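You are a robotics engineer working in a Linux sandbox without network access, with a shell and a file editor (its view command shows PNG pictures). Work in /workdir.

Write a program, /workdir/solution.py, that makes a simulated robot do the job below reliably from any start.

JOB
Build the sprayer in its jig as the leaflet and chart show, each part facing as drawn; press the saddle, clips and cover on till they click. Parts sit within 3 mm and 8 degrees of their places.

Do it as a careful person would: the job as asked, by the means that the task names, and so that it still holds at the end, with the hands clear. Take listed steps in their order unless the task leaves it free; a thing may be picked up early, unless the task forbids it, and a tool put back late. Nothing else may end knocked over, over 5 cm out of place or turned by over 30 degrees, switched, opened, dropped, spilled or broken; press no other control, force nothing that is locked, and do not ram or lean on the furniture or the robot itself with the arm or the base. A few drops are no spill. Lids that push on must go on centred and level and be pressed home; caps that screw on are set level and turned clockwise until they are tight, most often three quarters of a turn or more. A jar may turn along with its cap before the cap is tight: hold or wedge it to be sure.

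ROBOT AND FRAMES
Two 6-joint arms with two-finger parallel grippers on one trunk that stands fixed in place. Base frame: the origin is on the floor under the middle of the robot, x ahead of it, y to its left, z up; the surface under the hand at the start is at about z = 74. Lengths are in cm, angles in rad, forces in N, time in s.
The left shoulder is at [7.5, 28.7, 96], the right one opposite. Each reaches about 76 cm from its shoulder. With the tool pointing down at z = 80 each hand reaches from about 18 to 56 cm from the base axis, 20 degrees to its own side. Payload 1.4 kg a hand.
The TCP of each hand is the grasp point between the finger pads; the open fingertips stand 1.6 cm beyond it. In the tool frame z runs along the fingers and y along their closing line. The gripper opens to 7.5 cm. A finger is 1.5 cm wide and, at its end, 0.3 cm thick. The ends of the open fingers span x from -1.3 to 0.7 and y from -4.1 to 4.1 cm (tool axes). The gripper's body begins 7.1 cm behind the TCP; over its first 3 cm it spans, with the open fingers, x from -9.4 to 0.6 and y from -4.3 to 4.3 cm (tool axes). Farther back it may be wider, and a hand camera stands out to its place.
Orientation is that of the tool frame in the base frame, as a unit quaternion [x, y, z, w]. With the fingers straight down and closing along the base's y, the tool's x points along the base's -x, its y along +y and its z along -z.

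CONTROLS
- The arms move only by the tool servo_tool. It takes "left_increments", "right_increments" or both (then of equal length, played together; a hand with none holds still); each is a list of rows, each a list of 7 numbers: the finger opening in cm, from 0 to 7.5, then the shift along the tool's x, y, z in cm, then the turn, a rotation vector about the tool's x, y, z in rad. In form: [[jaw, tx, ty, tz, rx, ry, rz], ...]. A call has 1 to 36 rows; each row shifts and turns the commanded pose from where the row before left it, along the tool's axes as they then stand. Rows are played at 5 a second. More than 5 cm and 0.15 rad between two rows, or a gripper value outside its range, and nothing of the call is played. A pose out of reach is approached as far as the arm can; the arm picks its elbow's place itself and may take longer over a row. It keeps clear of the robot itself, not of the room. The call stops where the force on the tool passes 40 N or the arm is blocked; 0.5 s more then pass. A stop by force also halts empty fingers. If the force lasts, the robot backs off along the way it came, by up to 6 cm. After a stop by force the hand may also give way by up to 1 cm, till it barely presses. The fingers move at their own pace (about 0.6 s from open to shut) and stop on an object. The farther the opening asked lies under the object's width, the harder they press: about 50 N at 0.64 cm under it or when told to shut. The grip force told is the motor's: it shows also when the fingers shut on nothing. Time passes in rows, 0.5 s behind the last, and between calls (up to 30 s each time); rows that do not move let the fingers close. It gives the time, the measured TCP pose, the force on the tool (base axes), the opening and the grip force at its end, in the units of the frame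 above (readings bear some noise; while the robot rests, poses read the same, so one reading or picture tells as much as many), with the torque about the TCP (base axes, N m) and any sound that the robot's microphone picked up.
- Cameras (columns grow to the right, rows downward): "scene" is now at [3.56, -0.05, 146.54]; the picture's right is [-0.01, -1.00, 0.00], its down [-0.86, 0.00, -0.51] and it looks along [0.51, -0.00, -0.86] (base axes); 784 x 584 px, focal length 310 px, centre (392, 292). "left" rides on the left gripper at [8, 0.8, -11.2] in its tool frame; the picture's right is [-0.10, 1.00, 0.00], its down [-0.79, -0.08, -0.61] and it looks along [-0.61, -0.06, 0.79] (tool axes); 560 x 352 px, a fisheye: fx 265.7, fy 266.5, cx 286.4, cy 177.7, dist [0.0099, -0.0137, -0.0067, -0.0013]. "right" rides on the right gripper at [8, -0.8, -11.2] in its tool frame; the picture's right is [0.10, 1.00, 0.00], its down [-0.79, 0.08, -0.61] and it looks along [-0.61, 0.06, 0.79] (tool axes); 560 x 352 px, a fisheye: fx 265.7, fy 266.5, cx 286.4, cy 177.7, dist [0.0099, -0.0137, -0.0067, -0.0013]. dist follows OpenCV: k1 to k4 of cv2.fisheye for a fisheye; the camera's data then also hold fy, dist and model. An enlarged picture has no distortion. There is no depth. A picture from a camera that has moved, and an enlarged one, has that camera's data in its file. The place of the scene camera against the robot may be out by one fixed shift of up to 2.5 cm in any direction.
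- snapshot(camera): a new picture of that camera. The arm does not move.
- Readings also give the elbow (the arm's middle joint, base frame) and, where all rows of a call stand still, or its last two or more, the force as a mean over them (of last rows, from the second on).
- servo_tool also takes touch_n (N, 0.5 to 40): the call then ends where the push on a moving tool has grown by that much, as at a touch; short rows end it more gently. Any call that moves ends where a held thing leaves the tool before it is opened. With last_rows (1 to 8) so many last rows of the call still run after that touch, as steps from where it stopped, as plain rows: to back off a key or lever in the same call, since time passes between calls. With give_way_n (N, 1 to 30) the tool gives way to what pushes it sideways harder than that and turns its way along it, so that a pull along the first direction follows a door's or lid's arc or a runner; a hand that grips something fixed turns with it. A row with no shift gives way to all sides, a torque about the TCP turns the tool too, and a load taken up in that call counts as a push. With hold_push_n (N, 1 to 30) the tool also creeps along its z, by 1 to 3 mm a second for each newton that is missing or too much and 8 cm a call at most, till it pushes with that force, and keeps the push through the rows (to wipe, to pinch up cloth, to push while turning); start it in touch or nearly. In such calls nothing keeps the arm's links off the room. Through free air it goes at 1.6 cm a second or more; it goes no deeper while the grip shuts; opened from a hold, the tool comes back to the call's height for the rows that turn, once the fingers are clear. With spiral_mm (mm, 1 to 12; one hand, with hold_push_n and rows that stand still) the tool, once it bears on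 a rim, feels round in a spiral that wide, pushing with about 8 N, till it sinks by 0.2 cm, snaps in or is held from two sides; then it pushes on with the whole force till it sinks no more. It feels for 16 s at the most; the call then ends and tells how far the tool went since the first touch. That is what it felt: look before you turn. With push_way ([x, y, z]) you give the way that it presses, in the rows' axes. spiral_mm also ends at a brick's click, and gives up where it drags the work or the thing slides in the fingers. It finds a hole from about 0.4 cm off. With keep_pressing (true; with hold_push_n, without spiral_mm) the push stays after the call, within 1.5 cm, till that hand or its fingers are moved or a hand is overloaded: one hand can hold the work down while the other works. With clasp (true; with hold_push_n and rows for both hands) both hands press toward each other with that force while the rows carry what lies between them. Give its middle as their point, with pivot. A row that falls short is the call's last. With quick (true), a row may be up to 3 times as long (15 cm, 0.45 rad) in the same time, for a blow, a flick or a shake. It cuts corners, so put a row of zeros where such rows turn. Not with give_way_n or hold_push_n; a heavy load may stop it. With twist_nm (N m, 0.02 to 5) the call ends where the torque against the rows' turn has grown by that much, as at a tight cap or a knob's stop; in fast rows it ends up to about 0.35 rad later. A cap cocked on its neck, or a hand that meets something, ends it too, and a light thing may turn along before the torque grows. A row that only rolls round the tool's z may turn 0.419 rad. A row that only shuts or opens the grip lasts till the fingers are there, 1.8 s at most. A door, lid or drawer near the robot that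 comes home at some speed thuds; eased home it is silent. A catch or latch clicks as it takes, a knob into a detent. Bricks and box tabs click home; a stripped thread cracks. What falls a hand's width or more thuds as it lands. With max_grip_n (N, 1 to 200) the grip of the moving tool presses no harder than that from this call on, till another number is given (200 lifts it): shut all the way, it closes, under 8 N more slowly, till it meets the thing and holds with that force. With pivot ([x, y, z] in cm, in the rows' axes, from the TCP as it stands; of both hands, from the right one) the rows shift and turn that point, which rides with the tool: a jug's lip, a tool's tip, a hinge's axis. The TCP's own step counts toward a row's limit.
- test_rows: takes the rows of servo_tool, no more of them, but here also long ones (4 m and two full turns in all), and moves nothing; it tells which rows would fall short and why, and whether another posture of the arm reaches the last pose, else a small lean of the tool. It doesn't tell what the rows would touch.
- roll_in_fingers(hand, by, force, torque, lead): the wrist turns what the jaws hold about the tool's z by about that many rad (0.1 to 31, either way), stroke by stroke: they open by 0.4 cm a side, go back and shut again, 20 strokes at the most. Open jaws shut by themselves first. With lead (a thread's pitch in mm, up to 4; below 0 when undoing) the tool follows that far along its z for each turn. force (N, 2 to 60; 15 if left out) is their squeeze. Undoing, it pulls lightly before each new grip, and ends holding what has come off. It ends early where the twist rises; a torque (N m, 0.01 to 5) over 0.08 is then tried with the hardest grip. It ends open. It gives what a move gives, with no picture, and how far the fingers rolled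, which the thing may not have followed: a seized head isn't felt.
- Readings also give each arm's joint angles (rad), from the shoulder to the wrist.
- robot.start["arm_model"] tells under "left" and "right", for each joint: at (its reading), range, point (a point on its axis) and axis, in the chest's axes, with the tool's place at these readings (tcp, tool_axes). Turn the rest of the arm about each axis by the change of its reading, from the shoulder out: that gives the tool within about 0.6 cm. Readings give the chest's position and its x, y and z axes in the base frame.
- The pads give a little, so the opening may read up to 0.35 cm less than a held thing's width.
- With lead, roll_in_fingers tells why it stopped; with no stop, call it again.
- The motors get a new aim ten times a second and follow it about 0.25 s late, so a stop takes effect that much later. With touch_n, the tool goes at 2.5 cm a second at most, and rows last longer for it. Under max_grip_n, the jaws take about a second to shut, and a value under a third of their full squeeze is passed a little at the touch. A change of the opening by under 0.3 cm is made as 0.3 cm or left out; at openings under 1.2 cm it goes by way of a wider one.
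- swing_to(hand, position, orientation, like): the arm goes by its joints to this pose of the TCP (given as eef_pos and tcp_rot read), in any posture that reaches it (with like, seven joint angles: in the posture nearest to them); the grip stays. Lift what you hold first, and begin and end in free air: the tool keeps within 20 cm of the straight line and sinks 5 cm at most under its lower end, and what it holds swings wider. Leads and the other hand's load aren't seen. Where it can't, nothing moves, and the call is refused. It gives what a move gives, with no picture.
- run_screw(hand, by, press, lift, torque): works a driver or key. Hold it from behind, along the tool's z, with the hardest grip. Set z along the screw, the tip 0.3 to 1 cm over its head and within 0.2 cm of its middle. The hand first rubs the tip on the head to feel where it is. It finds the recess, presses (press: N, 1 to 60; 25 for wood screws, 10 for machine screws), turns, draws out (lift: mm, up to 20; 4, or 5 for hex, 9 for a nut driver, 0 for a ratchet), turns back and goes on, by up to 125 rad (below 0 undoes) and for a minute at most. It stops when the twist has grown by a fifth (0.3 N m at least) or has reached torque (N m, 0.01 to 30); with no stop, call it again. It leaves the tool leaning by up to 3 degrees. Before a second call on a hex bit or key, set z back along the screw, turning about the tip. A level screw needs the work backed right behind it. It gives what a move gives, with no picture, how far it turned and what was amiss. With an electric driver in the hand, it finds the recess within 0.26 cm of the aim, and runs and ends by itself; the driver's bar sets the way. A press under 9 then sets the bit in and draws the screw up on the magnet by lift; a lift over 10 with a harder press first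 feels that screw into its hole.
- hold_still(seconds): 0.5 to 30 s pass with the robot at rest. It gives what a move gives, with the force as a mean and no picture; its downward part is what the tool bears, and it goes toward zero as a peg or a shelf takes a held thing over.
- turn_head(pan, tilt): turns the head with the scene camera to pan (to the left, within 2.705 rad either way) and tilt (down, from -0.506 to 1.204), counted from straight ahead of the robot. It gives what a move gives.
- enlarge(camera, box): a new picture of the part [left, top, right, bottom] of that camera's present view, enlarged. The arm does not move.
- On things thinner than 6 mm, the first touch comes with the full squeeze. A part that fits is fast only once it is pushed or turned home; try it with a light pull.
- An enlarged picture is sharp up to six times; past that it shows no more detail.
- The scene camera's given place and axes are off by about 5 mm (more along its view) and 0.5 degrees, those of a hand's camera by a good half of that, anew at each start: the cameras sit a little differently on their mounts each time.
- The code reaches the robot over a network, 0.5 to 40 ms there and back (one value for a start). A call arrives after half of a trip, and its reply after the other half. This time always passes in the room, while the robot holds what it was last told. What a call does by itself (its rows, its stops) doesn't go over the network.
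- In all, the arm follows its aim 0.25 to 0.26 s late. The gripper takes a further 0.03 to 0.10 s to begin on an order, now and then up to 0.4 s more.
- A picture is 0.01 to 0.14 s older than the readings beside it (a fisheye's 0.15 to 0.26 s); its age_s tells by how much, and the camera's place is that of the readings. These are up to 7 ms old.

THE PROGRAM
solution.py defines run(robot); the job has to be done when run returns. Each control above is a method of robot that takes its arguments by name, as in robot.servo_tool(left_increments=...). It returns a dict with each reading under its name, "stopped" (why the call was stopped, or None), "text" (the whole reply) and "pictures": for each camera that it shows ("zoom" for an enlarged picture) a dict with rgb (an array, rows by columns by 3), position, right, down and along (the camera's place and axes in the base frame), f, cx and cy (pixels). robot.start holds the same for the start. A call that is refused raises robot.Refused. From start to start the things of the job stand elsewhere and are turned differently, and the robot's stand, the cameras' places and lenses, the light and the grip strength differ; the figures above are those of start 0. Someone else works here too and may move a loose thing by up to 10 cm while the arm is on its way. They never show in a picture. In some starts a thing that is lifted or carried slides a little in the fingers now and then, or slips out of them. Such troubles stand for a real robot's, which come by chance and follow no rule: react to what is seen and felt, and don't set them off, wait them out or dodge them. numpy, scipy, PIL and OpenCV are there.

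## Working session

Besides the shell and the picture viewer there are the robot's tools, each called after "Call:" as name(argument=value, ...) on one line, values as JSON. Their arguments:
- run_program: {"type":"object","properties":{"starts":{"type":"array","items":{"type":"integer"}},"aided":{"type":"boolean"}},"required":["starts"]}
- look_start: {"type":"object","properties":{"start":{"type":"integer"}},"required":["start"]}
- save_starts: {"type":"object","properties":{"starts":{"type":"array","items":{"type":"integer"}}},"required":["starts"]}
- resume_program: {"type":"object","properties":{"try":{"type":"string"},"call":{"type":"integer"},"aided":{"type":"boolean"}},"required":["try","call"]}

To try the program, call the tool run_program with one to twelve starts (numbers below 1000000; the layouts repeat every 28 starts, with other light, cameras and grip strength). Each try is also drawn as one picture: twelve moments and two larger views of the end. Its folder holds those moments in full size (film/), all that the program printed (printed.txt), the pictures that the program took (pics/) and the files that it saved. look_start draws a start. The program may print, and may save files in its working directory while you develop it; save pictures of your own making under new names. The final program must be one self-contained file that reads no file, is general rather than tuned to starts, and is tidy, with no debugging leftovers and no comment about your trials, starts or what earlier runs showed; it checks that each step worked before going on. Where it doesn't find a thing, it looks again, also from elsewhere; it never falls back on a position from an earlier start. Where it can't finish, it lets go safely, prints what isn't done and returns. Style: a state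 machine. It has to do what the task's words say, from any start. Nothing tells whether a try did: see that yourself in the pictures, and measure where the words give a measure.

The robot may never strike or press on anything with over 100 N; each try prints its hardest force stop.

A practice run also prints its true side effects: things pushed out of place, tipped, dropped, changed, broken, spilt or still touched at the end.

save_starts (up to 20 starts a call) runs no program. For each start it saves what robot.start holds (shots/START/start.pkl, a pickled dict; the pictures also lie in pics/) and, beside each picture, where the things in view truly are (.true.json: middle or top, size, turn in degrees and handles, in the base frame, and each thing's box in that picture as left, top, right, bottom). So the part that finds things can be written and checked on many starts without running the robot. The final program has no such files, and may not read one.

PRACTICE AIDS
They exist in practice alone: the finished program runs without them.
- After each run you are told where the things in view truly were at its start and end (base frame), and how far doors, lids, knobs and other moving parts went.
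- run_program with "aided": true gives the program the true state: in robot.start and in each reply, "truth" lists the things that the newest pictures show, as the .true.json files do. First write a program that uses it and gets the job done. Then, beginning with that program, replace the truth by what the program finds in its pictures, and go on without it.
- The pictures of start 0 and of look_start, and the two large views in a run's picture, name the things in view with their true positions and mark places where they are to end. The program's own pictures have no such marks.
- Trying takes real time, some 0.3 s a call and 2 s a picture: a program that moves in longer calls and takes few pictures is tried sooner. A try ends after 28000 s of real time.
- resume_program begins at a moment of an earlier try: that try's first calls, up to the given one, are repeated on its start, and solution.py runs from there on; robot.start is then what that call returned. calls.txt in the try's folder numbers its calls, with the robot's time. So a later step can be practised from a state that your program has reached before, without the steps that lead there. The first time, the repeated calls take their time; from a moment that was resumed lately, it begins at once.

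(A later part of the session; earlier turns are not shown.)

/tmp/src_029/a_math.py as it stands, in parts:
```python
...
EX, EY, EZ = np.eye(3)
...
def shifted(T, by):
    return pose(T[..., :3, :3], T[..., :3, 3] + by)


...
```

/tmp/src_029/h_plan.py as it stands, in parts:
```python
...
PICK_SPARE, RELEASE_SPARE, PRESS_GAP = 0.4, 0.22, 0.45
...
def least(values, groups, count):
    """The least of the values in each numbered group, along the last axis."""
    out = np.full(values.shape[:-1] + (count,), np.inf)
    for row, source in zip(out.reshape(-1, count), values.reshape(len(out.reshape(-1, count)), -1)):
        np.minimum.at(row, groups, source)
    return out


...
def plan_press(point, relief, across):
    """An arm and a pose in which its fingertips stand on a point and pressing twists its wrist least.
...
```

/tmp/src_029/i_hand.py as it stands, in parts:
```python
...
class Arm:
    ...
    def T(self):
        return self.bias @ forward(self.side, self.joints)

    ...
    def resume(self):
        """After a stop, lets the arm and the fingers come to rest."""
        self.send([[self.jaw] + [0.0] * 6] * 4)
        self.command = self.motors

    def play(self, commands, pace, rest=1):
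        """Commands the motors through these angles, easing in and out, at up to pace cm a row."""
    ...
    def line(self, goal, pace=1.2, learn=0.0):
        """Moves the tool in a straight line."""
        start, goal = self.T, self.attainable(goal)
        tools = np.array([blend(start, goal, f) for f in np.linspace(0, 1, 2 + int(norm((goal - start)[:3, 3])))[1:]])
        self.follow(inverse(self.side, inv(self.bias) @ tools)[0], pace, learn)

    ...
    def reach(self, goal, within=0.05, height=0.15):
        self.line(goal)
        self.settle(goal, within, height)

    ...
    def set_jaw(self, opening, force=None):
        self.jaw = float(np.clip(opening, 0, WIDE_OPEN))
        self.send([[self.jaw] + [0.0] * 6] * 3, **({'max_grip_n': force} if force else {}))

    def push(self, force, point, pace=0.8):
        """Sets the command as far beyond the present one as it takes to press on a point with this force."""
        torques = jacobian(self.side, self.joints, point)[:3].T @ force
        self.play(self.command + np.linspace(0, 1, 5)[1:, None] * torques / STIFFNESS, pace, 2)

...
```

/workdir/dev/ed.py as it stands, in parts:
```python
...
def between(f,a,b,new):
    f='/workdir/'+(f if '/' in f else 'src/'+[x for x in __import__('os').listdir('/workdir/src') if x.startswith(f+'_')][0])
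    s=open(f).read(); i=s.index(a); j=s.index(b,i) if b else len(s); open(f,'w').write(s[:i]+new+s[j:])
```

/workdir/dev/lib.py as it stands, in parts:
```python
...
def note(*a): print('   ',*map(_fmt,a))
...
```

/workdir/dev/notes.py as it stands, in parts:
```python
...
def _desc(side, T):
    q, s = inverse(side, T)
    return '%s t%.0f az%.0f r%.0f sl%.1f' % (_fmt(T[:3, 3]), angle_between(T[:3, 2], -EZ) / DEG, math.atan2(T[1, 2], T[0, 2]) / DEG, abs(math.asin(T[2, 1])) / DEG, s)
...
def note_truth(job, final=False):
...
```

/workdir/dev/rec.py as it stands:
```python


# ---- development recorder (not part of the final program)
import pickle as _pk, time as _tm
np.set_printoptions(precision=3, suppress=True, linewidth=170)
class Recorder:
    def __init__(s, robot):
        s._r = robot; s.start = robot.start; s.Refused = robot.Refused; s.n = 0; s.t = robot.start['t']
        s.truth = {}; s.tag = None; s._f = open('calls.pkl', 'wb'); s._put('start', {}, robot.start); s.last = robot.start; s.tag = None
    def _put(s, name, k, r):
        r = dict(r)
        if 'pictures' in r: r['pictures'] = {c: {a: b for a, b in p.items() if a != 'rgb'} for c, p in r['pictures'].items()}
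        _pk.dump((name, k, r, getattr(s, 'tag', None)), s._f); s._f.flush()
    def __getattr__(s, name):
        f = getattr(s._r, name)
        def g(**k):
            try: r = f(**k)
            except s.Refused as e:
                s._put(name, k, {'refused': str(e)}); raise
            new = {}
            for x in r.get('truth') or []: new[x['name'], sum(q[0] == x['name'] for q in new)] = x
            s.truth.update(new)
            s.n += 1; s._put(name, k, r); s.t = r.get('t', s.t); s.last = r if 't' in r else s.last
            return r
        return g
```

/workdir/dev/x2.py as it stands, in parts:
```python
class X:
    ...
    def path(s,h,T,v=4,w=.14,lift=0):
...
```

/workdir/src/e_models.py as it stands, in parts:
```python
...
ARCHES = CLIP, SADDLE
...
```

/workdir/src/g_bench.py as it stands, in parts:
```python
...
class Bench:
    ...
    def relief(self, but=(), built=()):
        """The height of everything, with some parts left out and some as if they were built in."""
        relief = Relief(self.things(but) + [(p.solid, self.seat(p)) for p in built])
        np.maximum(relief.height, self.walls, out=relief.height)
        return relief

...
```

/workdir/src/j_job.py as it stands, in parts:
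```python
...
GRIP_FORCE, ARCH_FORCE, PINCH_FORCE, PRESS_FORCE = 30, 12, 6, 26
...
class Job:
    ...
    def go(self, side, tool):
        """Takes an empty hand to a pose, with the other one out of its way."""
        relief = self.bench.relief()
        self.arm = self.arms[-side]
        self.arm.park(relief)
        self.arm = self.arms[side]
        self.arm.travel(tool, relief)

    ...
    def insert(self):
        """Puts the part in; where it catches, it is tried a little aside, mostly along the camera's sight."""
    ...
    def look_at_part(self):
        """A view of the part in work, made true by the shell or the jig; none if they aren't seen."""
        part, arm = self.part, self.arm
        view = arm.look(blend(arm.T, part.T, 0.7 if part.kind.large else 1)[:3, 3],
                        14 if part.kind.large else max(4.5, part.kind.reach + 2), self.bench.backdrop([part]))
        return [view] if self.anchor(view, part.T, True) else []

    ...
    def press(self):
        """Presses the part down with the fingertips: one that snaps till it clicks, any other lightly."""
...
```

```bash
cd /workdir; cat src/j_job.py
```

```text
# ---------------------------------------------------------------- the job

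GRIP_FORCE, ARCH_FORCE, PINCH_FORCE, PRESS_FORCE = 30, 12, 6, 26
STEP = 0.45


def backed_off(tool, by, up=0.0):
    return shifted(tool, up * EZ - by * tool[:3, 2])


def grip_depth(part, grip):
    """How far the tool has to back off till its fingers are clear of the part."""
    points = apply(inv(grip), skin_points(part.solid))
    near = (np.abs(points[:, 1]) < 4.5) & (points[:, 0] < 1.0) & (points[:, 0] > finger_at(points[:, 2], 1) - 0.4)
    return TIP + 0.5 - points[near, 2].min(initial=0.0)


class Job:
    """The state machine. Each state is a method that returns the next state."""

    def __init__(self, robot):
        self.robot, self.bench = robot, Bench()
        self.arms = {side: Arm(robot, name) for name, side in SIDES.items()}
        self.arm = self.arms[1]
        self.ready = self.inspected = self.holding = self.ending = False
        self.part, self.before = None, ()
        self.move = self.grip = self.first_grip = self.seating = None
        self.tries, self.doubts = Counter(), []

    def run(self, state):
        while state is not None:
            checkpoint(self, state)  #dev
            try:
                state = state()
            except (Stopped, self.robot.Refused, ValueError):
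                note_stop(self)  #dev
                self.ending |= not self.allowed('recover', 8)
                state = self.recover if not self.ending or self.allowed('end', 4) else None
        missing = [part.name for part in self.bench.parts if not part.built]
        if missing:
            print('Not done: ' + ', '.join(missing))
        if self.doubts:
            print('Not surely in place: ' + ', '.join(dict.fromkeys(self.doubts)))
        if not missing and not self.doubts:
            print('The sprayer is built.')

    def allowed(self, what, times):
        """Counts a try at something for the present part, and tells whether it is still within its number."""
        self.tries[self.part and self.part.name, what] += 1
        return self.tries[self.part and self.part.name, what] <= times

    def go(self, side, tool):
        """Takes an empty hand to a pose, with the other one out of its way."""
        relief = self.bench.relief()
        self.arm = self.arms[-side]
        self.arm.park(relief)
        self.arm = self.arms[side]
        self.arm.travel(tool, relief)

    def clear_hands(self):
        relief = self.bench.relief()
        for self.arm in (self.arm, self.arms[-self.arm.side]):
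            self.arm.park(relief)

    # ------------------------------------------------------------ finding things

    def overview(self):
        """A sharp picture of the whole table, with both hands out of the way."""
        self.clear_hands()
        wide = self.robot.snapshot(camera='scene')['pictures']['scene']
        size = np.array(wide['rgb'].shape[1::-1])
        corners = [[size / 2 + np.array([(i, j), (i + 1, j + 1)]) * size * wide['f'] / 1760 for i in range(-2, 2)]
                   for j in (-1, 0)]
        tiles = [[self.robot.enlarge(camera='scene', box=box.ravel().tolist())['pictures']['zoom'] for box in row]
                 for row in corners]
        view = View.of(dict(tiles[0][0], rgb=np.vstack([np.hstack([tile['rgb'] for tile in row]) for row in tiles])))
        view.T = View.of(wide).T
        return view

    def set_up(self):
        """Finds the jig, measures both arms against it, and finds the parts."""
        bench = self.bench
        for pan, tilt in ((0, 1.0), (0, 0.92), (0.2, 1.06), (-0.2, 1.06)):
            self.robot.turn_head(pan=pan, tilt=tilt)
            if bench.find_jig(self.overview()):
                break
        else:
            return self.finish
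        calibration = Calibration(self.arms, bench)
        for arm in self.arms.values():
            arm.jaw, found = 4.0, 0
            for T in calibration.viewpoints(arm):
                if found < 7:
                    self.go(arm.side, T)
                    found += calibration.observe(arm)
            note('cal', arm.name, found, len(calibration.finger_views))  #dev
            if found < 3:
                return self.set_up if self.allowed('set up', 1) else self.finish
        note('calibration', calibration.unknowns[:12], calibration.unknowns[12:], (calibration.misfits(calibration.unknowns) ** 2).sum(1).round())  #dev
        self.ready = True
        return self.survey

    def survey(self):
        """Finds where all loose things lie now."""
        view = self.overview()
        self.bench.survey(view)
        note_bench(self, view)  #dev
        return self.choose

    def choose(self):
        """Takes up the leaflet's next part; before the shell, those that have to be moved early."""
        bench = self.bench
        todo = [part for part in bench.parts if not part.built]
        if not todo or self.ending:
            return self.finish
        self.part, self.before = todo[0], ()
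        if self.part is bench.shell:
            for i, part in enumerate(todo[1:-1], 1):
                if not part.stays and (part.T is None or must_move_early(part, bench, todo[:i])):
                    self.part, self.before = part, todo[:i]
                    break
        if self.part.T is None:
            return self.search
        if bench.in_shell(self.part):
            return self.plan if self.part.measured else self.check
        return self.inspect if self.part.kind is COVER and not self.inspected else self.plan

    def search(self):
        """Looks over the table for a part; where that fails, at its seat, and from above with a hand's camera."""
        part, bench = self.part, self.bench
        if not self.allowed('search', 8):
            return self.finish
        self.survey()
        if part.T is None and self.seating and self.allowed('search seat', 1):
            part.T = bench.seat(part)
            return self.check
        places = [bench.jig[:3, 3] + (x, y, 0) for y in (0, 18, -18, 36, -36) for x in (8, -6, -20)]
        for place in [part.last_seen] * (part.last_seen is not None) + places:
            if part.T is not None or part.kind.large:
                break
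            place = np.r_[place[:2], TABLE_Z + 2]
            found = plan_view(place, bench.relief(), 27, ARMS)
            if found:
                self.arms[found[0]].jaw = WIDE_OPEN
                self.go(*found)
                bench.find_small(self.arm.look(place, 16, []), [part])
                note('scan', place, part.T is not None)  #dev
        part.stays |= part.T is None
        return self.choose if part.T is not None or self.allowed('miss', 2) else self.finish

    def sighted(self, T, anew=True):
        """Where the hand's camera sees the loose part that should be at T; None if it isn't near.

        Anew, and where the view allows it, every way in which the part might lie there is considered.
        """
        part, arm, bench = self.part, self.arm, self.bench
        kind, others = part.kind, bench.backdrop([part])
        if kind.large:
            view = arm.look(blend(arm.T, T, 0.5)[:3, 3], 13, others)
        else:
            view = arm.look(T[:3, 3], 2 * kind.reach + 1.5, others)
        if part.measured:
            return T if self.anchor(view, T, anew) else None
        if anew and not kind.large and not kind.thin and view.T[2, 2] < -0.4:
            quality, seen = sight(kind, view, T[:3, 3], bench.ground(), 0.15, T)
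        else:
            doubt, turns = 0.6 if anew else 0.2, (0.01, 0.01, 0.04) if kind.large else (0.02, 0.02, 0.04 if kind.thin else 0.1)
            info = spread((doubt, doubt, doubt / 2.5), turns)
            if kind.thin and kind.levelled(T)[1] > 0.05:
                info = spread((doubt, doubt, doubt / 2.5), 0.03 + 0.15 * np.eye(3)[1 - kind.flat_axis], T)
            fits = [fit_pose(part.solid, T @ flip, [view], info, 0.35, search=1.6 * doubt)
                    for flip in FLIPS[:4 if anew and kind.thin else 1]]
            fit = fits[np.argmax([bias * fit.count * (fit.score - 0.35) for bias, fit in zip((1.3, 1.1, 1, 1), fits)])]
            quality, seen = fit.score - 0.2, fit.T
        note_fit(self, 'sight', view, part, T, seen, quality)  #dev
        return kind.nearest_twin(faced(kind, seen, [view]), T) if quality > 0.18 else None

    def anchor(self, view, T, first):
        """Corrects the arm's bias by where a view shows the shell, else all the work; the part in hand is at T."""
        bench, arm, part = self.bench, self.arm, self.part
        others, views = view.others, [view]
        marks = [(bench.work(), bench.jig, [others[0], others[-1]])] * 2
        if bench.shell.built and not part.kind.large:
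            marks.insert(0, (SHELL.solid, bench.shell.T, [thing for thing in others if thing[0] is not SHELL.solid]))
            if first:
                views.insert(0, arm.look(blend(T, bench.shell.T, 0.3)[:3, 3], 13, others[:-1]))
        best = (0.0, None)
        for (solid, base, around), doubt in zip(marks, (0.35, 0.35, 1.3)[-len(marks):] if first else (0.12, 0.35)):
            if best[0] < 0.5:
                for each in views:
                    each.others = around + [(part.solid, T)]
                fit = fit_pose(solid, base, views, spread(doubt, doubt / 30), 0.25, arm.T[:3, 3], 1.5 * doubt)
                note_fit(self, 'base', views[0], None, base, fit.T, fit.score, solid, count=fit.count)  #dev
                if fit.score > best[0] + 0.07:
                    best = fit.score, base @ inv(fit.T)
        view.others = others
        found = best[0] > (0.3 if part.kind is COVER else 0.37)
        if found:
            arm.correct(best[1], view)
        return found

    def inspect(self):
        """Measures how the shell has shifted in the jig, as the cover will hide most of it."""
        bench, self.inspected = self.bench, True
        found = plan_view(bench.shell.middle(), bench.relief(), 27, (self.arm.side, -self.arm.side))
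        if found:
            self.arms[found[0]].jaw = WIDE_OPEN
            self.go(*found)
            bench.follow_shell(self.arm.look(bench.shell.middle(), 15, []))
        return self.choose

    # ------------------------------------------------------------ picking a part up

    def plan(self):
        """Chooses the part's next move; one that sits badly and has no better grip is taken back as it was put in."""
        part, bench = self.part, self.bench
        if not self.allowed('plan', 14):
            return self.finish
        source, move = plan_pick(part, bench, self.before)
        if part.measured and self.seating and (move is None or move.rough) and self.allowed('take back', 2):
            tool = shifted(self.seating.target @ self.seating.grip, -0.1 * EZ)
            source, move = part.T, self.seating._replace(grip=inv(part.T) @ tool, stop='aside')
        self.move = move
        note_move(self, source)  #dev
        if self.move is None:
            if self.before and not self.allowed('no early plan', 1):
                part.stays = True
                return self.choose
            if part.measured and part.kind.apart(part.T, bench.seat(part))[0] < 0.5:
                self.doubts.append(part.name)
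                return self.accept
            part.lose()
            return self.search if self.allowed('no plan', 2) else self.finish
        part.T, self.grip = source, self.move.grip
        return self.approach

    def opening(self, tool):
        """The widest opening for which there is room round the part."""
        relief, least = self.bench.relief(), self.move.width + 2 * (0.3 if self.move.stop == 'aside' else PICK_SPARE)
        extras = [more for more in (0.25, 0.5) if relief.sunk(apply(tool, finger_cloud(least, more + 0.25)), 0.2) < 0]
        return min(WIDE_OPEN, least + 2 * max(extras, default=0))

    def approach(self):
        """Brings the open fingers round the part, sighting it twice on the way."""
        part, depth = self.part, grip_depth(self.part, self.grip)
        arm = self.arms[self.move.side]
        arm.jaw = self.opening(part.T @ self.grip)
        self.go(arm.side, backed_off(part.T @ self.grip, depth + 2.5, 1.0))
        for last in (False, True):
            seen = self.sighted(part.T, not last)
            if seen is None:
                part.failures.append((arm.side, self.grip))
                self.bench.ghosts.append((part.kind, part.T[:3, 3]))
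                part.lose()
                return self.search
            shift, angle = part.kind.apart(seen, part.T)
            part.T = seen
            if shift > 1.0 or angle > 0.2:
                return self.plan
            arm.reach(backed_off(seen @ self.grip, depth), 0.1 if last else 0.3, 0.35)
        arm.reach(part.T @ self.grip, 0.08, 0.1)
        miss = (arm.T - part.T @ self.grip)[:3, 3]
        note('reach', miss, arm.force, 'open', arm.jaw - self.move.width)  #dev
        if 0.15 < miss[2] < 0.55 and norm(miss[:2]) > 0.15:
            arm.relax()
            part.T = shifted(part.T, miss[2] * EZ)
            arm.reach(shifted(part.T @ self.grip, 0.1 * EZ), 0.08, 0.15)
            miss = (arm.T - part.T @ self.grip)[:3, 3]
            note('reach again', miss, arm.force)  #dev
        return self.grasp if norm(miss) < 0.45 else self.let_go

    def gripping(self):
        least = 0 if self.move.rough else self.move.width - (0.5 if self.part.kind.snaps else 0.33)
        return max(least, 0.015) < self.arm.gap < self.move.width + 0.1

    def grasp(self):
        part, arm = self.part, self.arm
        planned = inv(self.grip)
        off = twist_between(planned, inv(arm.T) @ part.T, np.zeros(3))
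        self.grip = self.first_grip = inv(moved(planned, off * (1, 0, 1, 0, 1, 0), np.zeros(3)))
        arm.set_jaw(0, ARCH_FORCE if part.kind in ARCHES else GRIP_FORCE)
        note('gap', arm.gap, self.move.width, 'F', arm.force)  #dev
        if not self.gripping():
            return self.let_go
        self.holding, part.measured = True, False
        arm.line(shifted(arm.T, 2.5 * EZ))
        if self.measure_grip(self.look_at_load(), 0.6, not part.kind.thin) or self.move.rough:
            askew = part.kind.apart(inv(self.grip), planned)[1] > 0.2 and not part.kind.large
            return self.lay_aside if self.move.stop == 'aside' or askew and self.move.stop == 'seat' else self.carry
        arm.line(shifted(arm.T, -2.2 * EZ))
        return self.let_go

    def let_go(self):
        """Gives up a grip; the part is then sighted anew."""
        arm, tool = self.arm, self.arm.T
        self.holding = False
        self.part.failures.append((arm.side, self.move.grip))
        arm.relax()
        arm.set_jaw(max(arm.gap, self.move.width) + 2 * PICK_SPARE)
        arm.line(backed_off(tool, grip_depth(self.part, self.grip) + 1.5, 1.0))
        return self.relocate

    def relocate(self):
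        part = self.part
        part.measured = False
        if not self.bench.in_shell(part):
            seen = self.sighted(part.T)
< truncated lines 310-340 >
...t.score > 0.3:
            self.grip = inv(fit.T) @ arm.T
        return fit.score > 0.16

    # ------------------------------------------------------------ putting it in

    def rise(self):
        """How far above its seat the part is to be let go, so that neither it nor the fingers bear on anything."""
        if self.move.stop != 'seat':
            return 0.0
        seat = self.part.kind.nearest_twin(self.bench.seat(self.part), self.move.target)
        fingers = apply(seat @ self.grip, finger_cloud(self.move.width, 0.1))
        least, planned = 0.25 * self.part.kind.snaps + 0.15 * (self.part.kind is COVER), (self.move.target - seat)[2, 3]
        return float(np.clip(self.bench.relief([self.part]).sunk(fingers) + 0.1, least, planned + 0.6))

    def mouth(self):
        """How far above its place the part begins to enter it."""
        return self.part.kind.entry if self.move.stop in ('seat', 'slot') else 0.0

    def tool_for(self, offset):
        """The tool's pose that has the held part at its place, or so far from it."""
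        held = self.held()
        place = self.bench.seat(self.part) if self.move.stop == 'seat' else self.move.target
        return self.part.kind.nearest_twin(shifted(place, offset), held) @ self.grip

    def carry(self):
        part, arm, move = self.part, self.arm, self.move
        goal = shifted(move.target, (self.mouth() + 1.3) * EZ) @ self.grip
        if move.stop == 'table':
            goal = shifted(move.target, 1.5 * EZ) @ move.grip
        elif not reachable(arm.side, move.target @ self.grip @ LEANS[:len(LEANS) * 3 // 4]).any():
            return self.lay_aside
        arm.travel(goal, self.bench.relief([part]), apply(inv(self.grip), skin_points(part.solid)[::3]))
        return self.put_down if move.stop == 'table' else self.align

    def lay_aside(self):
        """Plans to put the held part down, so that it can be taken better."""
        part, arm = self.part, self.arm
        part.failures.append((arm.side, self.move.grip))
        arm.line(shifted(arm.T, 3 * EZ))
        in_hand, move = plan_put_down(part, self.bench, arm.side, self.grip)
        if move is None or not self.allowed('lay aside', 4):
            move = self.move._replace(target=part.T, grip=self.grip, stop='slot' if part.kind.thin else 'table')
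        else:
            self.grip = self.first_grip = inv(in_hand)
        self.move = move
        note_move(self, self.held())  #dev
        return self.carry

    def align(self):
        """Brings the part just over the mouth of its place."""
        part, arm, anchored = self.part, self.arm, False
        for looks in range(4):
            view = self.look_at_load()
            if not self.measure_grip(view, 0.3) and not looks and self.allowed('unseen', 1):
                return self.lay_aside
            anchored |= self.anchor(view, self.held(), not anchored)
            goal = arm.attainable(self.tool_for((0.35 + max(self.mouth(), self.rise())) * EZ))
            error = twist_between(arm.T, goal, self.held()[:3, 3])
            note('align', error[:3], error[3:] / DEG)  #dev
            arm.settle(goal, 0.05, 0.3)
            if norm(error[:2]) < 0.15 and abs(error[2]) < 0.5 and norm(error[3:]) * part.kind.reach < 0.25:
                break
        return self.lay_aside if not anchored and self.move.stop == 'seat' and self.allowed('adrift', 1) else self.insert

    def lower(self, aside, rise):
        """Lowers the part in short steps, and tells how far above its place it stays.

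        It is steered on the way till its place guides it; from there on it goes straight down.
        """
        arm, closing = self.arm, self.part.kind is COVER
        goal, guided = self.tool_for(aside + rise * EZ), self.mouth() - (0.3 if closing else 0.65) - rise
        left, stalls = (arm.T - goal)[2, 3], 0
        while left > 0.07 and stalls < 2:
            step = STEP if left > guided else left
            over = goal if left > guided else shifted(arm.T, -left * EZ)
            arm.line(shifted(over, max(left - step, -0.1) * EZ), 0.2 if closing else 0.5)
            if (arm.T - goal)[2, 3] > max(guided, 0.07):
                arm.steer(goal, 0.09)
            stalls += left - (arm.T - goal)[2, 3] < 0.3 * min(step, left)
            left = (arm.T - goal)[2, 3]
            note('  step', (arm.T - goal)[:3, 3], arm.force)  #dev
        for _ in range(2):
            if (arm.T - goal)[2, 3] > 0.25 and arm.force[2] < 4:
                arm.push(-1.5 * EZ, arm.T[:3, 3])
                note('  push', (arm.T - goal)[:3, 3], arm.force)  #dev
        view = self.look_at_load()
        self.measure_grip(view, 0.3)
        self.anchor(view, self.held(), False)
        note('inserted rise', rise, (arm.T - self.tool_for(np.zeros(3)))[:3, 3])  #dev
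        return (arm.T - self.tool_for(np.zeros(3)))[2, 3]

    def insert(self):
        """Puts the part in; where it catches, it is tried a little aside, mostly along the camera's sight."""
        arm, kind, rise, self.inspected = self.arm, self.part.kind, self.rise(), False
        ahead = unit((self.held() - arm.camera())[:3, 3] * (1, 1, 0))
        deep_enough = max(rise + (0.2 if kind in ARCHES else 0.27), 0 if kind.large else self.mouth() - 0.65, 0.6 * (not self.mouth()))
        for along, across in ((0, 0), (0.22, 0), (-0.22, 0), (0, 0.16), (0, -0.16), (0.45, 0), (-0.45, 0)):
            aside = along * ahead + across * np.cross(EZ, ahead)
            if along or across:
                arm.relax()
                arm.line(shifted(arm.T, 0.4 * EZ), 0.6)
                arm.settle(self.tool_for(aside + (0.35 + max(self.mouth(), rise)) * EZ), 0.05, 0.3)
            if self.lower(aside, rise) < deep_enough:
                return self.release
        arm.relax()
        return self.lay_aside if self.allowed('caught', 2) else self.release

    def put_down(self):
        """Sets the part on a level spot."""
        part, arm, target = self.part, self.arm, self.move.target
        self.measure_grip(self.look_at_load(), 0.3)
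        tool = target @ self.move.grip
        T = part.kind.nearest_twin(tool @ inv(self.grip), target)
        level = part.kind.levelled(T)[0] if part.kind.levelled(target)[1] < 0.05 else T
        floor = apply(target, part.solid.corners)[:, 2].min()
        goal = part.kind.lying(level[:3, :3], (*level[:2, 3], floor)) @ inv(T) @ tool
        goal = goal if reachable(arm.side, goal) else tool
        arm.reach(shifted(goal, 0.5 * EZ), 0.3, 0.3)
        arm.line(shifted(goal, -0.2 * EZ), 0.5)
        note('down', twist_between(arm.T, goal, goal[:3, 3]), arm.force)  #dev
        return self.release

    def release(self):
        """Opens the fingers as far as there is room, and backs off along them."""
        part, arm, width = self.part, self.arm, self.move.width
        part.T, tool, relief = self.held(), arm.T, self.bench.relief([part])
        spares = [spare for spare in (0.3, PICK_SPARE) if relief.sunk(apply(tool, finger_cloud(width, spare + 0.15))) < 0]
        arm.relax()
        self.holding = False
        self.seating = self.move._replace(grip=self.grip, target=part.T) if self.move.stop == 'seat' else None
        arm.set_jaw(width + 2 * max(spares, default=RELEASE_SPARE))
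        note('released', arm.gap, (arm.T - tool)[:3, 3])  #dev
        depth = grip_depth(part, self.grip)
        arm.line(backed_off(tool, depth), 0.8)
        arm.line(backed_off(tool, depth + 1.5, 1.0))
        note_truth(self)  #dev
        return self.check if self.move.stop == 'seat' else self.relocate

    # ------------------------------------------------------------ checking, mending and pressing

    def look_at_part(self):
        """A view of the part in work, made true by the shell or the jig; none if they aren't seen."""
        part, arm = self.part, self.arm
        view = arm.look(blend(arm.T, part.T, 0.7 if part.kind.large else 1)[:3, 3],
                        14 if part.kind.large else max(4.5, part.kind.reach + 2), self.bench.backdrop([part]))
        return [view] if self.anchor(view, part.T, True) else []

    def fit_in_shell(self, views):
        """The pose of the part in work that fits these views best; if it isn't at its seat, it may be turned."""
        part = self.part
        seat = part.kind.nearest_twin(self.bench.seat(part), part.T)
        starts = [(part.T, 0.6)] + [(seat, 0)] * (part.kind.apart(part.T, seat)[0] < 3)
        fits = [fit_pose(part.solid, T, views, spread(0.3, 0.12), 0.3, search=search) for T, search in starts]
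        if max(fit.score for fit in fits) < 0.55 and not part.kind.large:
            T = starts[-1][0]
            fits += [fit_pose(part.solid, moved(T, np.r_[0, 0, 0.2, angle * axis], T[:3, 3]), views, spread(0.5, 0.2), 0.45, search=0.7)
                     for axis in T[:3, :3].T for angle in (-0.6, -0.3, 0.3, 0.6)]
        fit = max(fits, key=lambda fit: fit.score)
        return fit._replace(T=faced(part.kind, fit.T, views))

    def check(self):
        """Measures from two or three sides how the part lies in its seat."""
        part, bench, kind = self.part, self.bench, self.part.kind
        if not self.allowed('check', 14):
            return self.finish
        near_hand = norm((self.arm.T - part.T)[:3, 3]) < (16 if kind.large else 9)
        views, fit = self.look_at_part() if near_hand else [], None
        for looks in range(3):
            rays = [unit(part.T[:3, 3] - view.T[:3, 3]) for view in views]
            facing = part.T[:3, kind.flat_axis] * kind.thin
            found = plan_view(part.middle(), bench.relief(), 27 if kind.large else 19, (self.arm.side, -self.arm.side), rays, facing)
            if found:
                self.arms[found[0]].jaw = 6.0
                self.go(*found)
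                views = self.look_at_part() + views
            if len(views) < 2:
                continue
            fit = self.fit_in_shell(views)
            shift, angle = kind.apart(fit.T, bench.seat(part))
            for k, view in enumerate(views): note_fit(self, 'placed%d' % k, view, part, kind.nearest_twin(bench.seat(part), fit.T), fit.T, fit.score, count=fit.count, quiet=k)  #dev
            note('CHECK', part.name, shift, angle / DEG)  #dev
            leeway = 1.6 if part.clicked else 1.0 if len(views) < 3 else 1.3
            if fit.score > 0.42 and shift < 0.2 * leeway and angle < (5.5 + 3 * (kind is JET)) * DEG * leeway ** 0.7:
                part.T = fit.T
                return self.press if kind.snaps and not part.clicked and self.allowed('press', 3) else self.accept
            if len(views) > 2 or fit.score > 0.5 and kind.snaps and not part.clicked:
                break
        if fit is None or fit.score < 0.35:
            part.lose()
            return self.search
        part.T, part.measured = fit.T, True
        return self.mend

    def mend(self):
        """Chooses how to set right a part that doesn't sit well: by a pinch, a press, or a new grip."""
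        part, seat = self.part, self.bench.seat(self.part)
        aside, angle = norm((part.T - seat)[:2, 3]), part.kind.apart(part.T, seat)[1]
        if part.clicked and not part.kind.large:
            self.doubts.append(part.name)
            return self.accept
        if aside < 0.45 and angle < 30 * DEG:
            turned = abs(rotvec(part.kind.nearest_twin(part.T, seat) @ inv(seat))[2]) > 0.5 * angle
            if part.kind is JET and self.seating and turned and self.allowed('pinch', 2):
                return self.pinch
            if angle < 20 * DEG and self.allowed('press', 3):
                return self.press
        return self.plan

    def pinch(self):
        """Squares the part by shutting the fingers lightly where they let go of it."""
        self.move, self.grip = self.seating, self.seating.grip
        part, tool, arm = self.part, self.move.target @ self.grip, self.arms[self.move.side]
        depth, arm.jaw = grip_depth(part, self.grip), self.move.width + 2 * PICK_SPARE
        self.go(arm.side, backed_off(tool, depth + 1.5, 1.0))
        self.look_at_part()
        arm.reach(backed_off(tool, depth), 0.2, 0.3)
        arm.reach(tool, 0.08, 0.15)
        arm.set_jaw(0, PINCH_FORCE)
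        note('pinch', arm.gap)  #dev
        return self.release

    def press(self):
        """Presses the part down with the fingertips: one that snaps till it clicks, any other lightly."""
        part, bench, kind = self.part, self.bench, self.part.kind
        T = kind.nearest_twin(part.T, bench.seat(part))
        for spot in kind.press_at:
            point = apply(T, spot)
            found = plan_press(point, bench.relief(), T[:3, kind.flat_axis] * (kind in ARCHES))
            if not found:
                continue
            side, tool = found
            arm = self.arms[side]
            arm.jaw = PRESS_GAP
            self.go(side, shifted(tool, 2 * EZ))
            note('press', arm.name, _desc(side, tool))  #dev
            self.look_at_part()
            arm.reach(shifted(tool, 0.5 * EZ), 0.06, 0.2)
            arm.line(shifted(tool, -0.1 * EZ), 0.5)
            note('touch', (arm.T - tool)[:3, 3], arm.force)  #dev
            clicked = arm.press(point, PRESS_FORCE + 2 * self.tries[part.name, 'press'] if kind.snaps else 4)
            arm.line(shifted(tool, 2 * EZ))
            note_truth(self)  #dev
            if clicked:
                part.clicked = True
                break
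        self.arm.set_jaw(4.0)
        return self.check

    def accept(self):
        part, bench = self.part, self.bench
        part.T, part.built = part.T if part is bench.shell else bench.seat(part), True
        if part.kind.snaps and not part.clicked:
            self.doubts.append(part.name)
        self.seating = None
        note_truth(self, True)  #dev
        return self.choose

    # ------------------------------------------------------------ troubles and the end

    def recover(self):
        """After a move that was stopped: lifts the hand, and goes on with its load or looks for the part."""
        part, arm, bench = self.part, self.arm, self.bench
        arm.resume()
        if self.holding and self.gripping():
            arm.line(shifted(arm.T, 1.5 * EZ))
            return self.carry if self.allowed('carry on', 1) and not self.ending else self.lay_aside
        if self.holding:
            T, self.holding = self.held(), False
            part.T = shifted(T, bench.relief([part]).sunk(apply(T, part.solid.corners)) * EZ)
        arm.line(backed_off(arm.T, 2.0, 2.0))
        if not self.ready:
            return self.finish if self.ending else self.set_up
        if part is not None and part.T is not None and not part.built:
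            part.measured = False
            if not bench.in_shell(part):
                part.lose()
        return self.choose

    def finish(self):
        self.clear_hands()


def run(robot):
    robot = Recorder(robot)  #dev
    if resumed(robot): return  #dev
    job = Job(robot)
    job.run(job.set_up)
```

```bash
cd /workdir; sed -n 305,345p src/j_job.py; grep -n "def plan_press" -A40 src/h_plan.py; cat dev/x_p1.py; cat dev/mk.sh
```

```text
    def relocate(self):
        part = self.part
        part.measured = False
        if not self.bench.in_shell(part):
            seen = self.sighted(part.T)
            if seen is None:
                part.lose()
            part.T = seen
        return self.survey if part is self.bench.shell and self.tries[part.name, 'caught'] else self.choose

    def held(self):
        return self.arm.T @ inv(self.grip)

    def look_at_load(self):
        part, arm = self.part, self.arm
        middle = blend(arm.T, self.held(), 0.5 if part.kind.large else 1)[:3, 3]
        return arm.look(middle, 13 if part.kind.large else max(4.5, part.kind.reach + 1.5), self.bench.backdrop([part]))

    def measure_grip(self, view, search, may_turn=False):
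        """Measures how the part lies in the fingers, where it may have slid, and tells whether it is seen there."""
        part, arm, T = self.part, self.arm, self.held()
        tcp, square, pitch = arm.T[:3, 3], *((0.03, 0.1) if part.kind.large else (0.01, 0.015))
        info = spread(0.3, 0.2) if self.move.rough else spread((0.12, 0.03, 0.12), (square, pitch, square), arm.T)
        fit = fit_pose(part.solid, T, [view], info, 0.3, tcp, search, arm.T @ inv(self.first_grip))
        arch = part.kind in ARCHES
        may_turn |= arch
        if fit.score < (0.8 if arch else 0.45 if may_turn else 0.3):
            info = spread((0.4, 0.03, 0.4), (square, 0.15 if may_turn else pitch, square), arm.T)
            angles = (0, -0.25, 0.25, -0.5, 0.5) if may_turn else (0,)
            starts = [moved(T, np.r_[0, 0, 0, angle * arm.T[:3, 1]], tcp) for angle in angles]
            slid = max((fit_pose(part.solid, start, [view], info, 0.35, tcp, 1.2) for start in starts), key=lambda fit: fit.score)
            if slid.score > max(0.45, fit.score + (0.12 if arch else 0.17)) and slid.count > 0.7 * fit.count:
                note('SLID', fit.score, slid.score)  #dev
                fit, self.first_grip = slid, inv(slid.T) @ arm.T
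        note_fit(self, 'held', view, part, T, fit.T, fit.score, count=fit.count)  #dev
        if fit.score > 0.3:
            self.grip = inv(fit.T) @ arm.T
        return fit.score > 0.16

    # ------------------------------------------------------------ putting it in

426:def plan_press(point, relief, across):
427-    """An arm and a pose in which its fingertips stand on a point and pressing twists its wrist least.
428-
429-    Tips that bear on both sides of the point, in the direction across, are preferred.
430-    """
431-    options, tips = [], finger_cloud(PRESS_GAP, 0, FINGER_CORNERS[:4])
432-    yaw, tilt = (a.ravel() * DEG for a in np.meshgrid(np.arange(0, 360, 15), np.arange(-30, 46, 5)))
433-    for side in ARMS:
434-        rots = np.concatenate([tool_turns(side, point), rz(yaw) @ ry(-tilt) @ DOWN])
435-        corners = tips @ np.swapaxes(rots, 1, 2)
436-        bearing = np.exp(-(corners[..., 2:] - corners[..., 2:].min(1, keepdims=True)) / 0.08)
437-        bearing /= bearing.sum(1, keepdims=True)
438-        offsets = (corners * bearing).sum(1)
439-        stance = np.sqrt((((corners - offsets[:, None]) @ across) ** 2 * bearing[..., 0]).sum(1))
440-        offsets[:, 2] = corners[..., 2].min(1)
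441-        tools = pose(rots, point - offsets)
442-        _, joints, axes = chain(side, inverse(side, tools)[0])
443-        levers = np.linalg.norm(np.cross(axes, point - joints)[:, 3:, 2], axis=1)
444-        cost = (posture_cost(side, tools, relief) + 0.25 * levers - 10 * np.minimum(stance, 0.35)
445-                + finger_cost(shifted(tools, 0.3 * EZ), np.full(len(tools), PRESS_GAP), 0, relief))
446-        options.append((cost.min(), side, tools[cost.argmin()]))
447-    cost, side, tool = min(options, key=lambda option: option[0])
448-    return (side, tool) if np.isfinite(cost) else None
part,bench=job.part,job.bench
def setup(found,point):
    side,tool=found;arm=job.arms[side];arm.jaw=PRESS_GAP
    job.go(side,shifted(tool,2*EZ));note('press',arm.name,_desc(side,tool));job.look_at_part()
    arm.reach(shifted(tool,0.5*EZ),0.06,0.2);arm.line(shifted(tool,-0.1*EZ),0.5)
    note('touch',(arm.T-tool)[:3,3],arm.force);return arm,tool
T=part.kind.nearest_twin(part.T,bench.seat(part));point=apply(T,part.kind.press_at[0])
found=plan_press(point,bench.relief(),T[:3,part.kind.flat_axis])
note('flat',part.kind.flat_axis,'point',point)
for F in (4,8,12,16,20):
    arm,tool=setup(found,point);touching=arm.command;arm.clicks=0;q0=arm.motors
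    try:
        arm.push(-F*EZ,point,4.5)
    except Stopped as e: note('STOP');arm.resume()
    note('F',F,(arm.T-tool)[:3,3],arm.force,arm.clicks,'cmd-q',arm.command-arm.motors,'dq',arm.motors-q0);note_truth(job)
    arm.play([touching],1.5);arm.line(shifted(tool,2*EZ))
    if arm.clicks: break
raise SystemExit
#!/bin/bash
# dev build; usage: mk.sh '{"stop":...}'
cd /workdir
echo "${1:-{\}}" > dev/opt.json
rm -f dev/halt
( echo "import os; os.environ['OMP_NUM_THREADS']=os.environ['OPENBLAS_NUM_THREADS']='1'"; cat src/[a-z]_*.py dev/rec.py dev/notes.py ) > solution.py
python3 -c "import ast;ast.parse(open('solution.py').read())" && python3 -m pyflakes solution.py 2>/dev/null | head
```

```bash
cd /workdir; grep -h -A4 "^press \|  press " runs/029_start1[89]/log.txt | head -5; for s in 18 19 32 34 42 0; do echo == $s; grep -E "press (left|right)|push \[|STOP|stop" runs/029_start$s/log.txt | grep -v "^  push" | cut -c1-110 | tail -14; done; grep -n "press_at" src/*.py | cut -c1-220
```

```text
    press left [53.90 13.73 81.20] t15 az-75 r0 sl3.2
    752 base 0.80 [0.059 -0.028 -0.053] [0.00 0.20 -0.20] n839 s0.0%
    touch [0.12 -0.01 0.18] [-0.50 0.60 0.90]
    push [0.14 -0.10 1.65] [-0.90 -0.20 4.20] 0
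    REPLY 1041.00 None ['heard'] ['heard: snap']
== 18
      push [-0.07 0.08 0.23] [-1.00 0.30 2.90]
    press left [61.33 12.97 81.41] t30 az0 r0 sl2.8
    push [-0.19 -0.12 1.63] [-0.40 0.70 6.00] 0
    REPLY 1464.00 stopped in row 10 (left hand): the arm was blocked (hand on something outside); the commande
      push [0.19 0.19 1.29] [2.00 2.50 2.60]
      push [0.14 0.19 1.26] [-1.00 -1.60 3.50]
      push [-0.03 -0.02 0.24] [-2.20 -1.70 3.30]
      push [-0.03 -0.00 0.14] [-1.20 -0.20 6.90]
    press left [57.48 7.46 81.59] t25 az-24 r0 sl2.7
    push [-0.22 0.07 1.79] [-1.50 -0.50 4.80] 0
    REPLY 1585.20 stopped in row 9 (left hand): the arm was blocked (hand on something outside); the commanded
    press left [60.96 0.58 81.99] t40 az-28 r0 sl2.8
    push [-0.50 0.19 1.68] [-1.00 0.80 6.80] 0
    REPLY 1605.50 stopped in row 10 (left hand): the arm was blocked (hand on something outside); the commande
== 19
      push [-0.12 0.05 0.14] [0.20 -0.20 4.70]
    press left [45.47 14.73 81.16] t15 az75 r0 sl9.9
    push [-0.10 0.09 1.76] [0.10 -0.50 5.40] 0
    push [-0.53 0.17 0.88] [0.50 0.20 28.10] 1
    press left [56.37 14.45 81.46] t15 az-17 r7 sl2.4
    push [0.17 0.01 1.56] [1.10 0.50 2.50] 0
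    push [-0.23 0.19 0.68] [0.40 -0.20 25.40] 0
    press left [56.17 13.80 81.45] t20 az15 r0 sl3.4
    push [0.09 -0.12 1.70] [-0.40 -0.30 5.00] 0
    push [-0.49 -0.01 0.51] [0.80 -0.90 27.90] 1
      push [0.06 0.01 0.09] [-1.30 -1.40 0.90]
    press left [52.34 8.11 81.55] t15 az15 r0 sl2.9
    push [0.13 0.02 1.62] [-1.40 0.20 4.30] 0
    push [-0.11 0.13 0.79] [0.00 -1.00 26.80] 1
== 32
      push [0.13 -0.10 0.24] [-2.20 -0.10 3.00]
      push [-0.056 -0.007 0.082] [-1.30 -0.30 3.20]
    press left [51.20 14.03 81.18] t15 az-105 r0 sl4.8
    push [-0.13 -0.15 1.78] [1.30 -1.10 5.90] 0
    push [-0.48 -0.04 1.13] [-0.20 -0.90 27.30] 1
      push [-0.06 0.03 0.15] [0.60 -0.80 3.10]
      push [-0.08 0.03 0.10] [-0.10 -0.10 4.60]
    press left [61.71 13.40 81.42] t30 az-15 r0 sl3.0
    push [-0.19 0.05 1.62] [-0.80 -0.40 5.30] 0
    REPLY 1455.80 stopped in row 10 (left hand): the arm was blocked (hand on something outside); the commande
      push [-0.031 -0.012 0.051] [-5.80 -6.20 2.50]
    press left [57.91 7.63 81.78] t25 az-23 r0 sl2.4
    push [-0.34 0.14 1.63] [0.20 -0.30 4.10] 0
    push [-0.97 0.34 0.74] [0.50 -0.40 25.10] 1
== 34
    push [-0.65 0.06 0.91] [-0.50 -0.40 26.50] 1
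    press right [40.33 5.10 81.18] t10 az60 r0 sl3.4
    push [0.01 0.06 1.77] [0.90 1.70 6.40] 0
    push [-0.27 -0.19 1.02] [-0.70 -1.20 27.00] 1
      push [-0.11 0.02 0.13] [-0.50 1.00 2.20]
      push [-0.17 0.05 0.06] [-0.30 0.30 4.00]
    press left [51.07 4.29 81.45] t15 az-15 r0 sl2.7
    push [0.04 -0.06 1.84] [0.50 -0.40 6.30] 0
    push [-0.28 -0.04 0.91] [0.50 -0.40 27.00] 1
      push [-0.06 -0.00 0.21] [-1.70 -1.00 2.10]
      push [-0.06 -0.02 0.17] [-1.90 -1.30 3.90]
    press right [47.01 -1.33 81.53] t15 az105 r0 sl3.2
    push [-0.01 0.23 2.00] [-0.50 0.10 5.00] 0
    push [-0.37 0.01 1.25] [-1.80 -0.70 26.60] 1
== 42
      push [0.10 0.05 0.61] [4.70 1.00 4.30]
      push [-0.14 0.11 0.64] [1.10 2.80 2.50]
      push [-0.15 0.12 0.65] [-3.60 2.80 3.10]
      push [0.06 -0.15 0.47] [-2.10 -0.50 3.10]
      push [0.09 -0.10 0.36] [-0.40 0.10 3.30]
      push [0.01 0.03 0.29] [2.90 -0.40 5.00]
    press left [56.28 20.38 81.46] t15 az15 r0 sl3.2
    push [-0.01 0.06 1.66] [-3.00 0.80 4.20] 0
    push [-0.28 0.04 0.74] [1.00 -0.20 25.90] 1
      push [0.23 0.07 0.53] [-0.60 -0.20 1.60]
      push [0.17 0.06 0.39] [0.20 0.80 2.60]
    press left [52.51 14.45 81.73] t10 az-18 r0 sl3.3
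    push [0.19 -0.09 1.46] [-2.80 -0.30 3.00] 0
    push [-0.08 -0.02 0.62] [0.20 -0.40 25.50] 1
== 0
    press left [56.13 2.63 81.43] t30 az0 r0 sl2.9
    push [-0.49 0.03 1.59] [-1.40 0.80 4.60] 0
    REPLY 1290.40 stopped in row 10 (left hand): the arm was blocked (hand on something outside); the commande
      push [0.04 0.01 0.93] [-5.00 -3.60 3.00]
      push [0.06 0.03 0.94] [1.30 0.40 5.70]
      push [0.03 0.01 1.16] [2.40 0.50 2.40]
      push [0.01 -0.00 1.12] [-1.40 -0.90 5.20]
      push [-0.04 0.01 1.18] [-0.80 -1.20 3.40]
      push [-0.03 -0.01 1.14] [-2.10 -1.30 3.50]
      push [-0.08 -0.05 0.30] [-0.20 0.00 3.20]
      push [-0.08 -0.06 0.27] [1.50 1.70 4.20]
    press right [52.36 -3.05 81.76] t20 az45 r0 sl2.9
    push [-0.12 -0.01 1.60] [5.20 2.20 4.70] 0
    push [-0.56 -0.33 0.56] [-0.30 -0.10 26.20] 1
src/e_models.py:181:                 weight_at=(0, 0, 0), press_at=(), solid_pieces=0):
src/e_models.py:186:        self.press_at = press_at or [(0, 0, self.solid.hi[2])]
src/e_models.py:303:             press_at=[(2.0, 1.0, 1.94), (BARREL, -6.0, 2.53), (BARREL, 6.0, 2.75), (-8.2, 4.0, 1.94)])
src/j_job.py:566:        for spot in kind.press_at:
```

```bash
cd /workdir/dev; cat ed.py; cat > /tmp/e1.py <<'EOF'
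import sys; sys.path.insert(0,'/workdir/dev')
from ed import *
between('i','        """Presses down on a point, lightly at first','        except Stopped:\n            self.resume()\n        self.play([touching]','''        """Presses down on a point with this force; tells whether something clicked.

        The soft joints leave the tool so far behind its command that the robot may call the arm blocked.
        """
        touching, self.clicks = self.command, 0
        try:
            self.push(-force * EZ, point, min(force / 4, 4.5))
            note('push', force, (self.T[:3, 3] - point), self.force, self.clicks)  #dev
''')
EOF
grep -n "def between" -A12 ed.py | head -20; grep -n "def posture_cost" -A22 ../src/h_plan.py; grep -n "class Part" -A30 ../src/g_bench.py
```

```text
def sub(f,a,b,n=1):
    f='/workdir/'+(f if '/' in f else 'src/'+[x for x in __import__('os').listdir('/workdir/src') if x.startswith(f+'_')][0])
    s=open(f).read(); assert s.count(a)>=1,(f,a); assert n==0 or s.count(a)==1,('many',f,a); open(f,'w').write(s.replace(a,b))
def between(f,a,b,new):
    f='/workdir/'+(f if '/' in f else 'src/'+[x for x in __import__('os').listdir('/workdir/src') if x.startswith(f+'_')][0])
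    s=open(f).read(); i=s.index(a); j=s.index(b,i) if b else len(s); open(f,'w').write(s[:i]+new+s[j:])
4:def between(f,a,b,new):
5-    f='/workdir/'+(f if '/' in f else 'src/'+[x for x in __import__('os').listdir('/workdir/src') if x.startswith(f+'_')][0])
6-    s=open(f).read(); i=s.index(a); j=s.index(b,i) if b else len(s); open(f,'w').write(s[:i]+new+s[j:])
94:def posture_cost(side, tools, relief):
95-    """How awkward tool poses are for an arm: its reach, its joints' ends, its camera's view, room for its body."""
96-    q, slack = inverse(side, tools)
97-    margin = np.minimum(q - JOINT_LO, JOINT_HI - (0, 0, 0, 0.12, 0, 0) - q).min(-1)
98-    camera_height = tools[:, 2, :3] @ camera_mount(side)[:3, 3]
99-    cost = (np.where((slack > 0.7) & (margin > 0.09), 0, np.inf) + 0.45 * np.maximum(0, 3.2 - slack) ** 2
100-            + 12 * np.maximum(0, 0.35 - margin) ** 2 + 1.5 * (1 + tools[:, 2, 2]) + 3 * tools[:, 2, 1] ** 2
101-            + 0.2 * np.maximum(0, 6.5 - camera_height) + 0.06 * np.maximum(0, -side * tools[:, 1, 3] - 8))
102-    for rows in in_chunks(np.flatnonzero(np.isfinite(cost))):
103-        cost[rows] += crowding(relief, apply(tools[rows], BODY_POINTS[side]), [(0.5, 0.4), (1.5, 1.2)])
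104-    return cost
105-
106-
107-def finger_cost(tools, widths, spare, relief, points=FINGER_POINTS):
108-    """How crowded the fingers are in these tool poses."""
109-    cost = np.zeros(len(tools))
110-    for width in np.unique(widths):
111-        rows = np.flatnonzero(widths == width)
112-        cost[rows] = crowding(relief, apply(tools[rows], finger_cloud(width, spare, FINGER_CORNERS[:8])), [(0, 0.05)])
113-        for chunk in in_chunks(rows[cost[rows] == 0]):
114-            cloud = apply(tools[chunk], finger_cloud(width, spare, points))
115-            cost[chunk] = crowding(relief, cloud, [(0, 0.05), (0.2, 2.0), (0.5, 0.6)])
116-    return cost
8:class Part:
9-    """One part of the sprayer: where it is, if that is known, and whether it is built in."""
10-
11-    def __init__(self, name, kind):
12-        self.name, self.kind, self.solid = name, kind, kind.solid
13-        self.T, self.last_seen, self.measured = None, None, False
14-        self.built, self.clicked, self.stays = False, False, False
15-        self.failures = []
16-
17-    def middle(self):
18-        return apply(self.T, self.solid.middle)
19-
20-    def lose(self):
21-        self.T, self.last_seen, self.measured = None, self.last_seen if self.T is None else self.middle(), False
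22-
23-
24-class Bench:
25-    """The jig, the kitting boards, the parts, and what stands behind them."""
26-
27-    def __init__(self):
28-        self.parts = [Part(name, kind) for name, kind in LEAFLET]
29-        self.shell = self.parts[0]
30-        self.jig, self.boards = None, {}
31-        self.scene_camera, self.ghosts = None, []
32-        self.top, self.walls = None, Relief().height
33-        self.walls[:round((ROBOT_FRONT - Relief.LOW[0]) / Relief.CELL)] = ROBOT_PLATE_Z
34-
35-    def seat(self, part):
36-        """The pose that a part has when it is built in."""
37-        shell = self.shell.T if self.shell.built else self.jig @ pose(at=SHELL_IN_JIG)
38-        return shell @ pose(at=SEATS.get(part.name, (0, 0, 0)))
```

```bash
cd /workdir/dev; cat >> /tmp/e1.py <<'EOF'
sub('h','''def plan_press(point, relief, across):
    """An arm and a pose in which its fingertips stand on a point and pressing twists its wrist least.

    Tips that bear on both sides of the point, in the direction across, are preferred.
    """''','''def plan_press(point, relief, across, tried):
    """An arm and a pose in which its fingertips stand on a point and pressing twists its wrist least.

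    Tips that bear on both sides of the point, in the direction across, are preferred, and so are poses unlike those tried.
    """''')
sub('h','''        options.append((cost.min(), side, tools[cost.argmin()]))
    cost, side, tool = min(options, key=lambda option: option[0])
    return (side, tool) if np.isfinite(cost) else None''','''        for hand, tool in tried:
            cost += 4 * (hand == side) * np.exp(-((tools - tool)[:, :3] ** 2).sum((1, 2)) / 1.5)
        options.append((cost.min(), side, tools[cost.argmin()]))
    cost, side, tool = min(options, key=lambda option: option[0])
    return (side, tool) if np.isfinite(cost) else None''',0)
sub('g','''        self.failures = []
''','''        self.failures, self.presses = [], []
''')
between('j','''            found = plan_press(point, bench.relief()''','''        self.arm.set_jaw(4.0)
        return self.check

    def accept''','''            found = plan_press(point, bench.relief(), T[:3, kind.flat_axis] * (kind in ARCHES), part.presses)
            if part.clicked or not found:
                continue
            part.presses.append(found)
            side, tool = found
            arm = self.arms[side]
            arm.jaw = PRESS_GAP
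            self.go(side, shifted(tool, 2 * EZ))
            note('press', arm.name, _desc(side, tool))  #dev
            self.look_at_part()
            for force in PRESS_FORCES if kind.snaps else [SEATING_FORCE]:
                if not part.clicked:
                    arm.reach(shifted(tool, 0.5 * EZ), 0.06, 0.2)
                    arm.line(shifted(tool, -0.1 * EZ), 0.5)
                    note('touch', (arm.T - tool)[:3, 3], arm.force)  #dev
                    part.clicked = arm.press(point, force) and kind.snaps
                    arm.line(shifted(tool, 2 * EZ))
                    note_truth(self)  #dev
''')
sub('j','''GRIP_FORCE, ARCH_FORCE, PINCH_FORCE, PRESS_FORCE = 30, 12, 6, 26
''','''GRIP_FORCE, ARCH_FORCE, PINCH_FORCE = 30, 12, 6
SEATING_FORCE, PRESS_FORCES = 4, (17, 23, 29)
''')
EOF
python3 /tmp/e1.py; grep -n "return (side, tool) if np.isfinite" -B8 ../src/h_plan.py | grep -n "tried\|def "; grep -n "def plan_view" -A26 ../src/h_plan.py | tail -12; grep -n "patch" rec.py notes.py
```

```text
15:446-        for hand, tool in tried:
420-        cost -= 6 * np.minimum(np.abs(rays @ facing), 0.6)
421-        options.append((cost.min() + 1.5 * (side != sides[0]), side, tools[cost.argmin()]))
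422-    cost, side, tool = min(options, key=lambda option: option[0])
423-    return (side, tool) if np.isfinite(cost) else None
424-
425-
426-def plan_press(point, relief, across, tried):
427-    """An arm and a pose in which its fingertips stand on a point and pressing twists its wrist least.
428-
429-    Tips that bear on both sides of the point, in the direction across, are preferred, and so are poses unlike those tried.
430-    """
431-    options, tips = [], finger_cloud(PRESS_GAP, 0, FINGER_CORNERS[:4])
notes.py:50:            exec(_OPT.get('patch', ''), dict(globals(), job=job))
```

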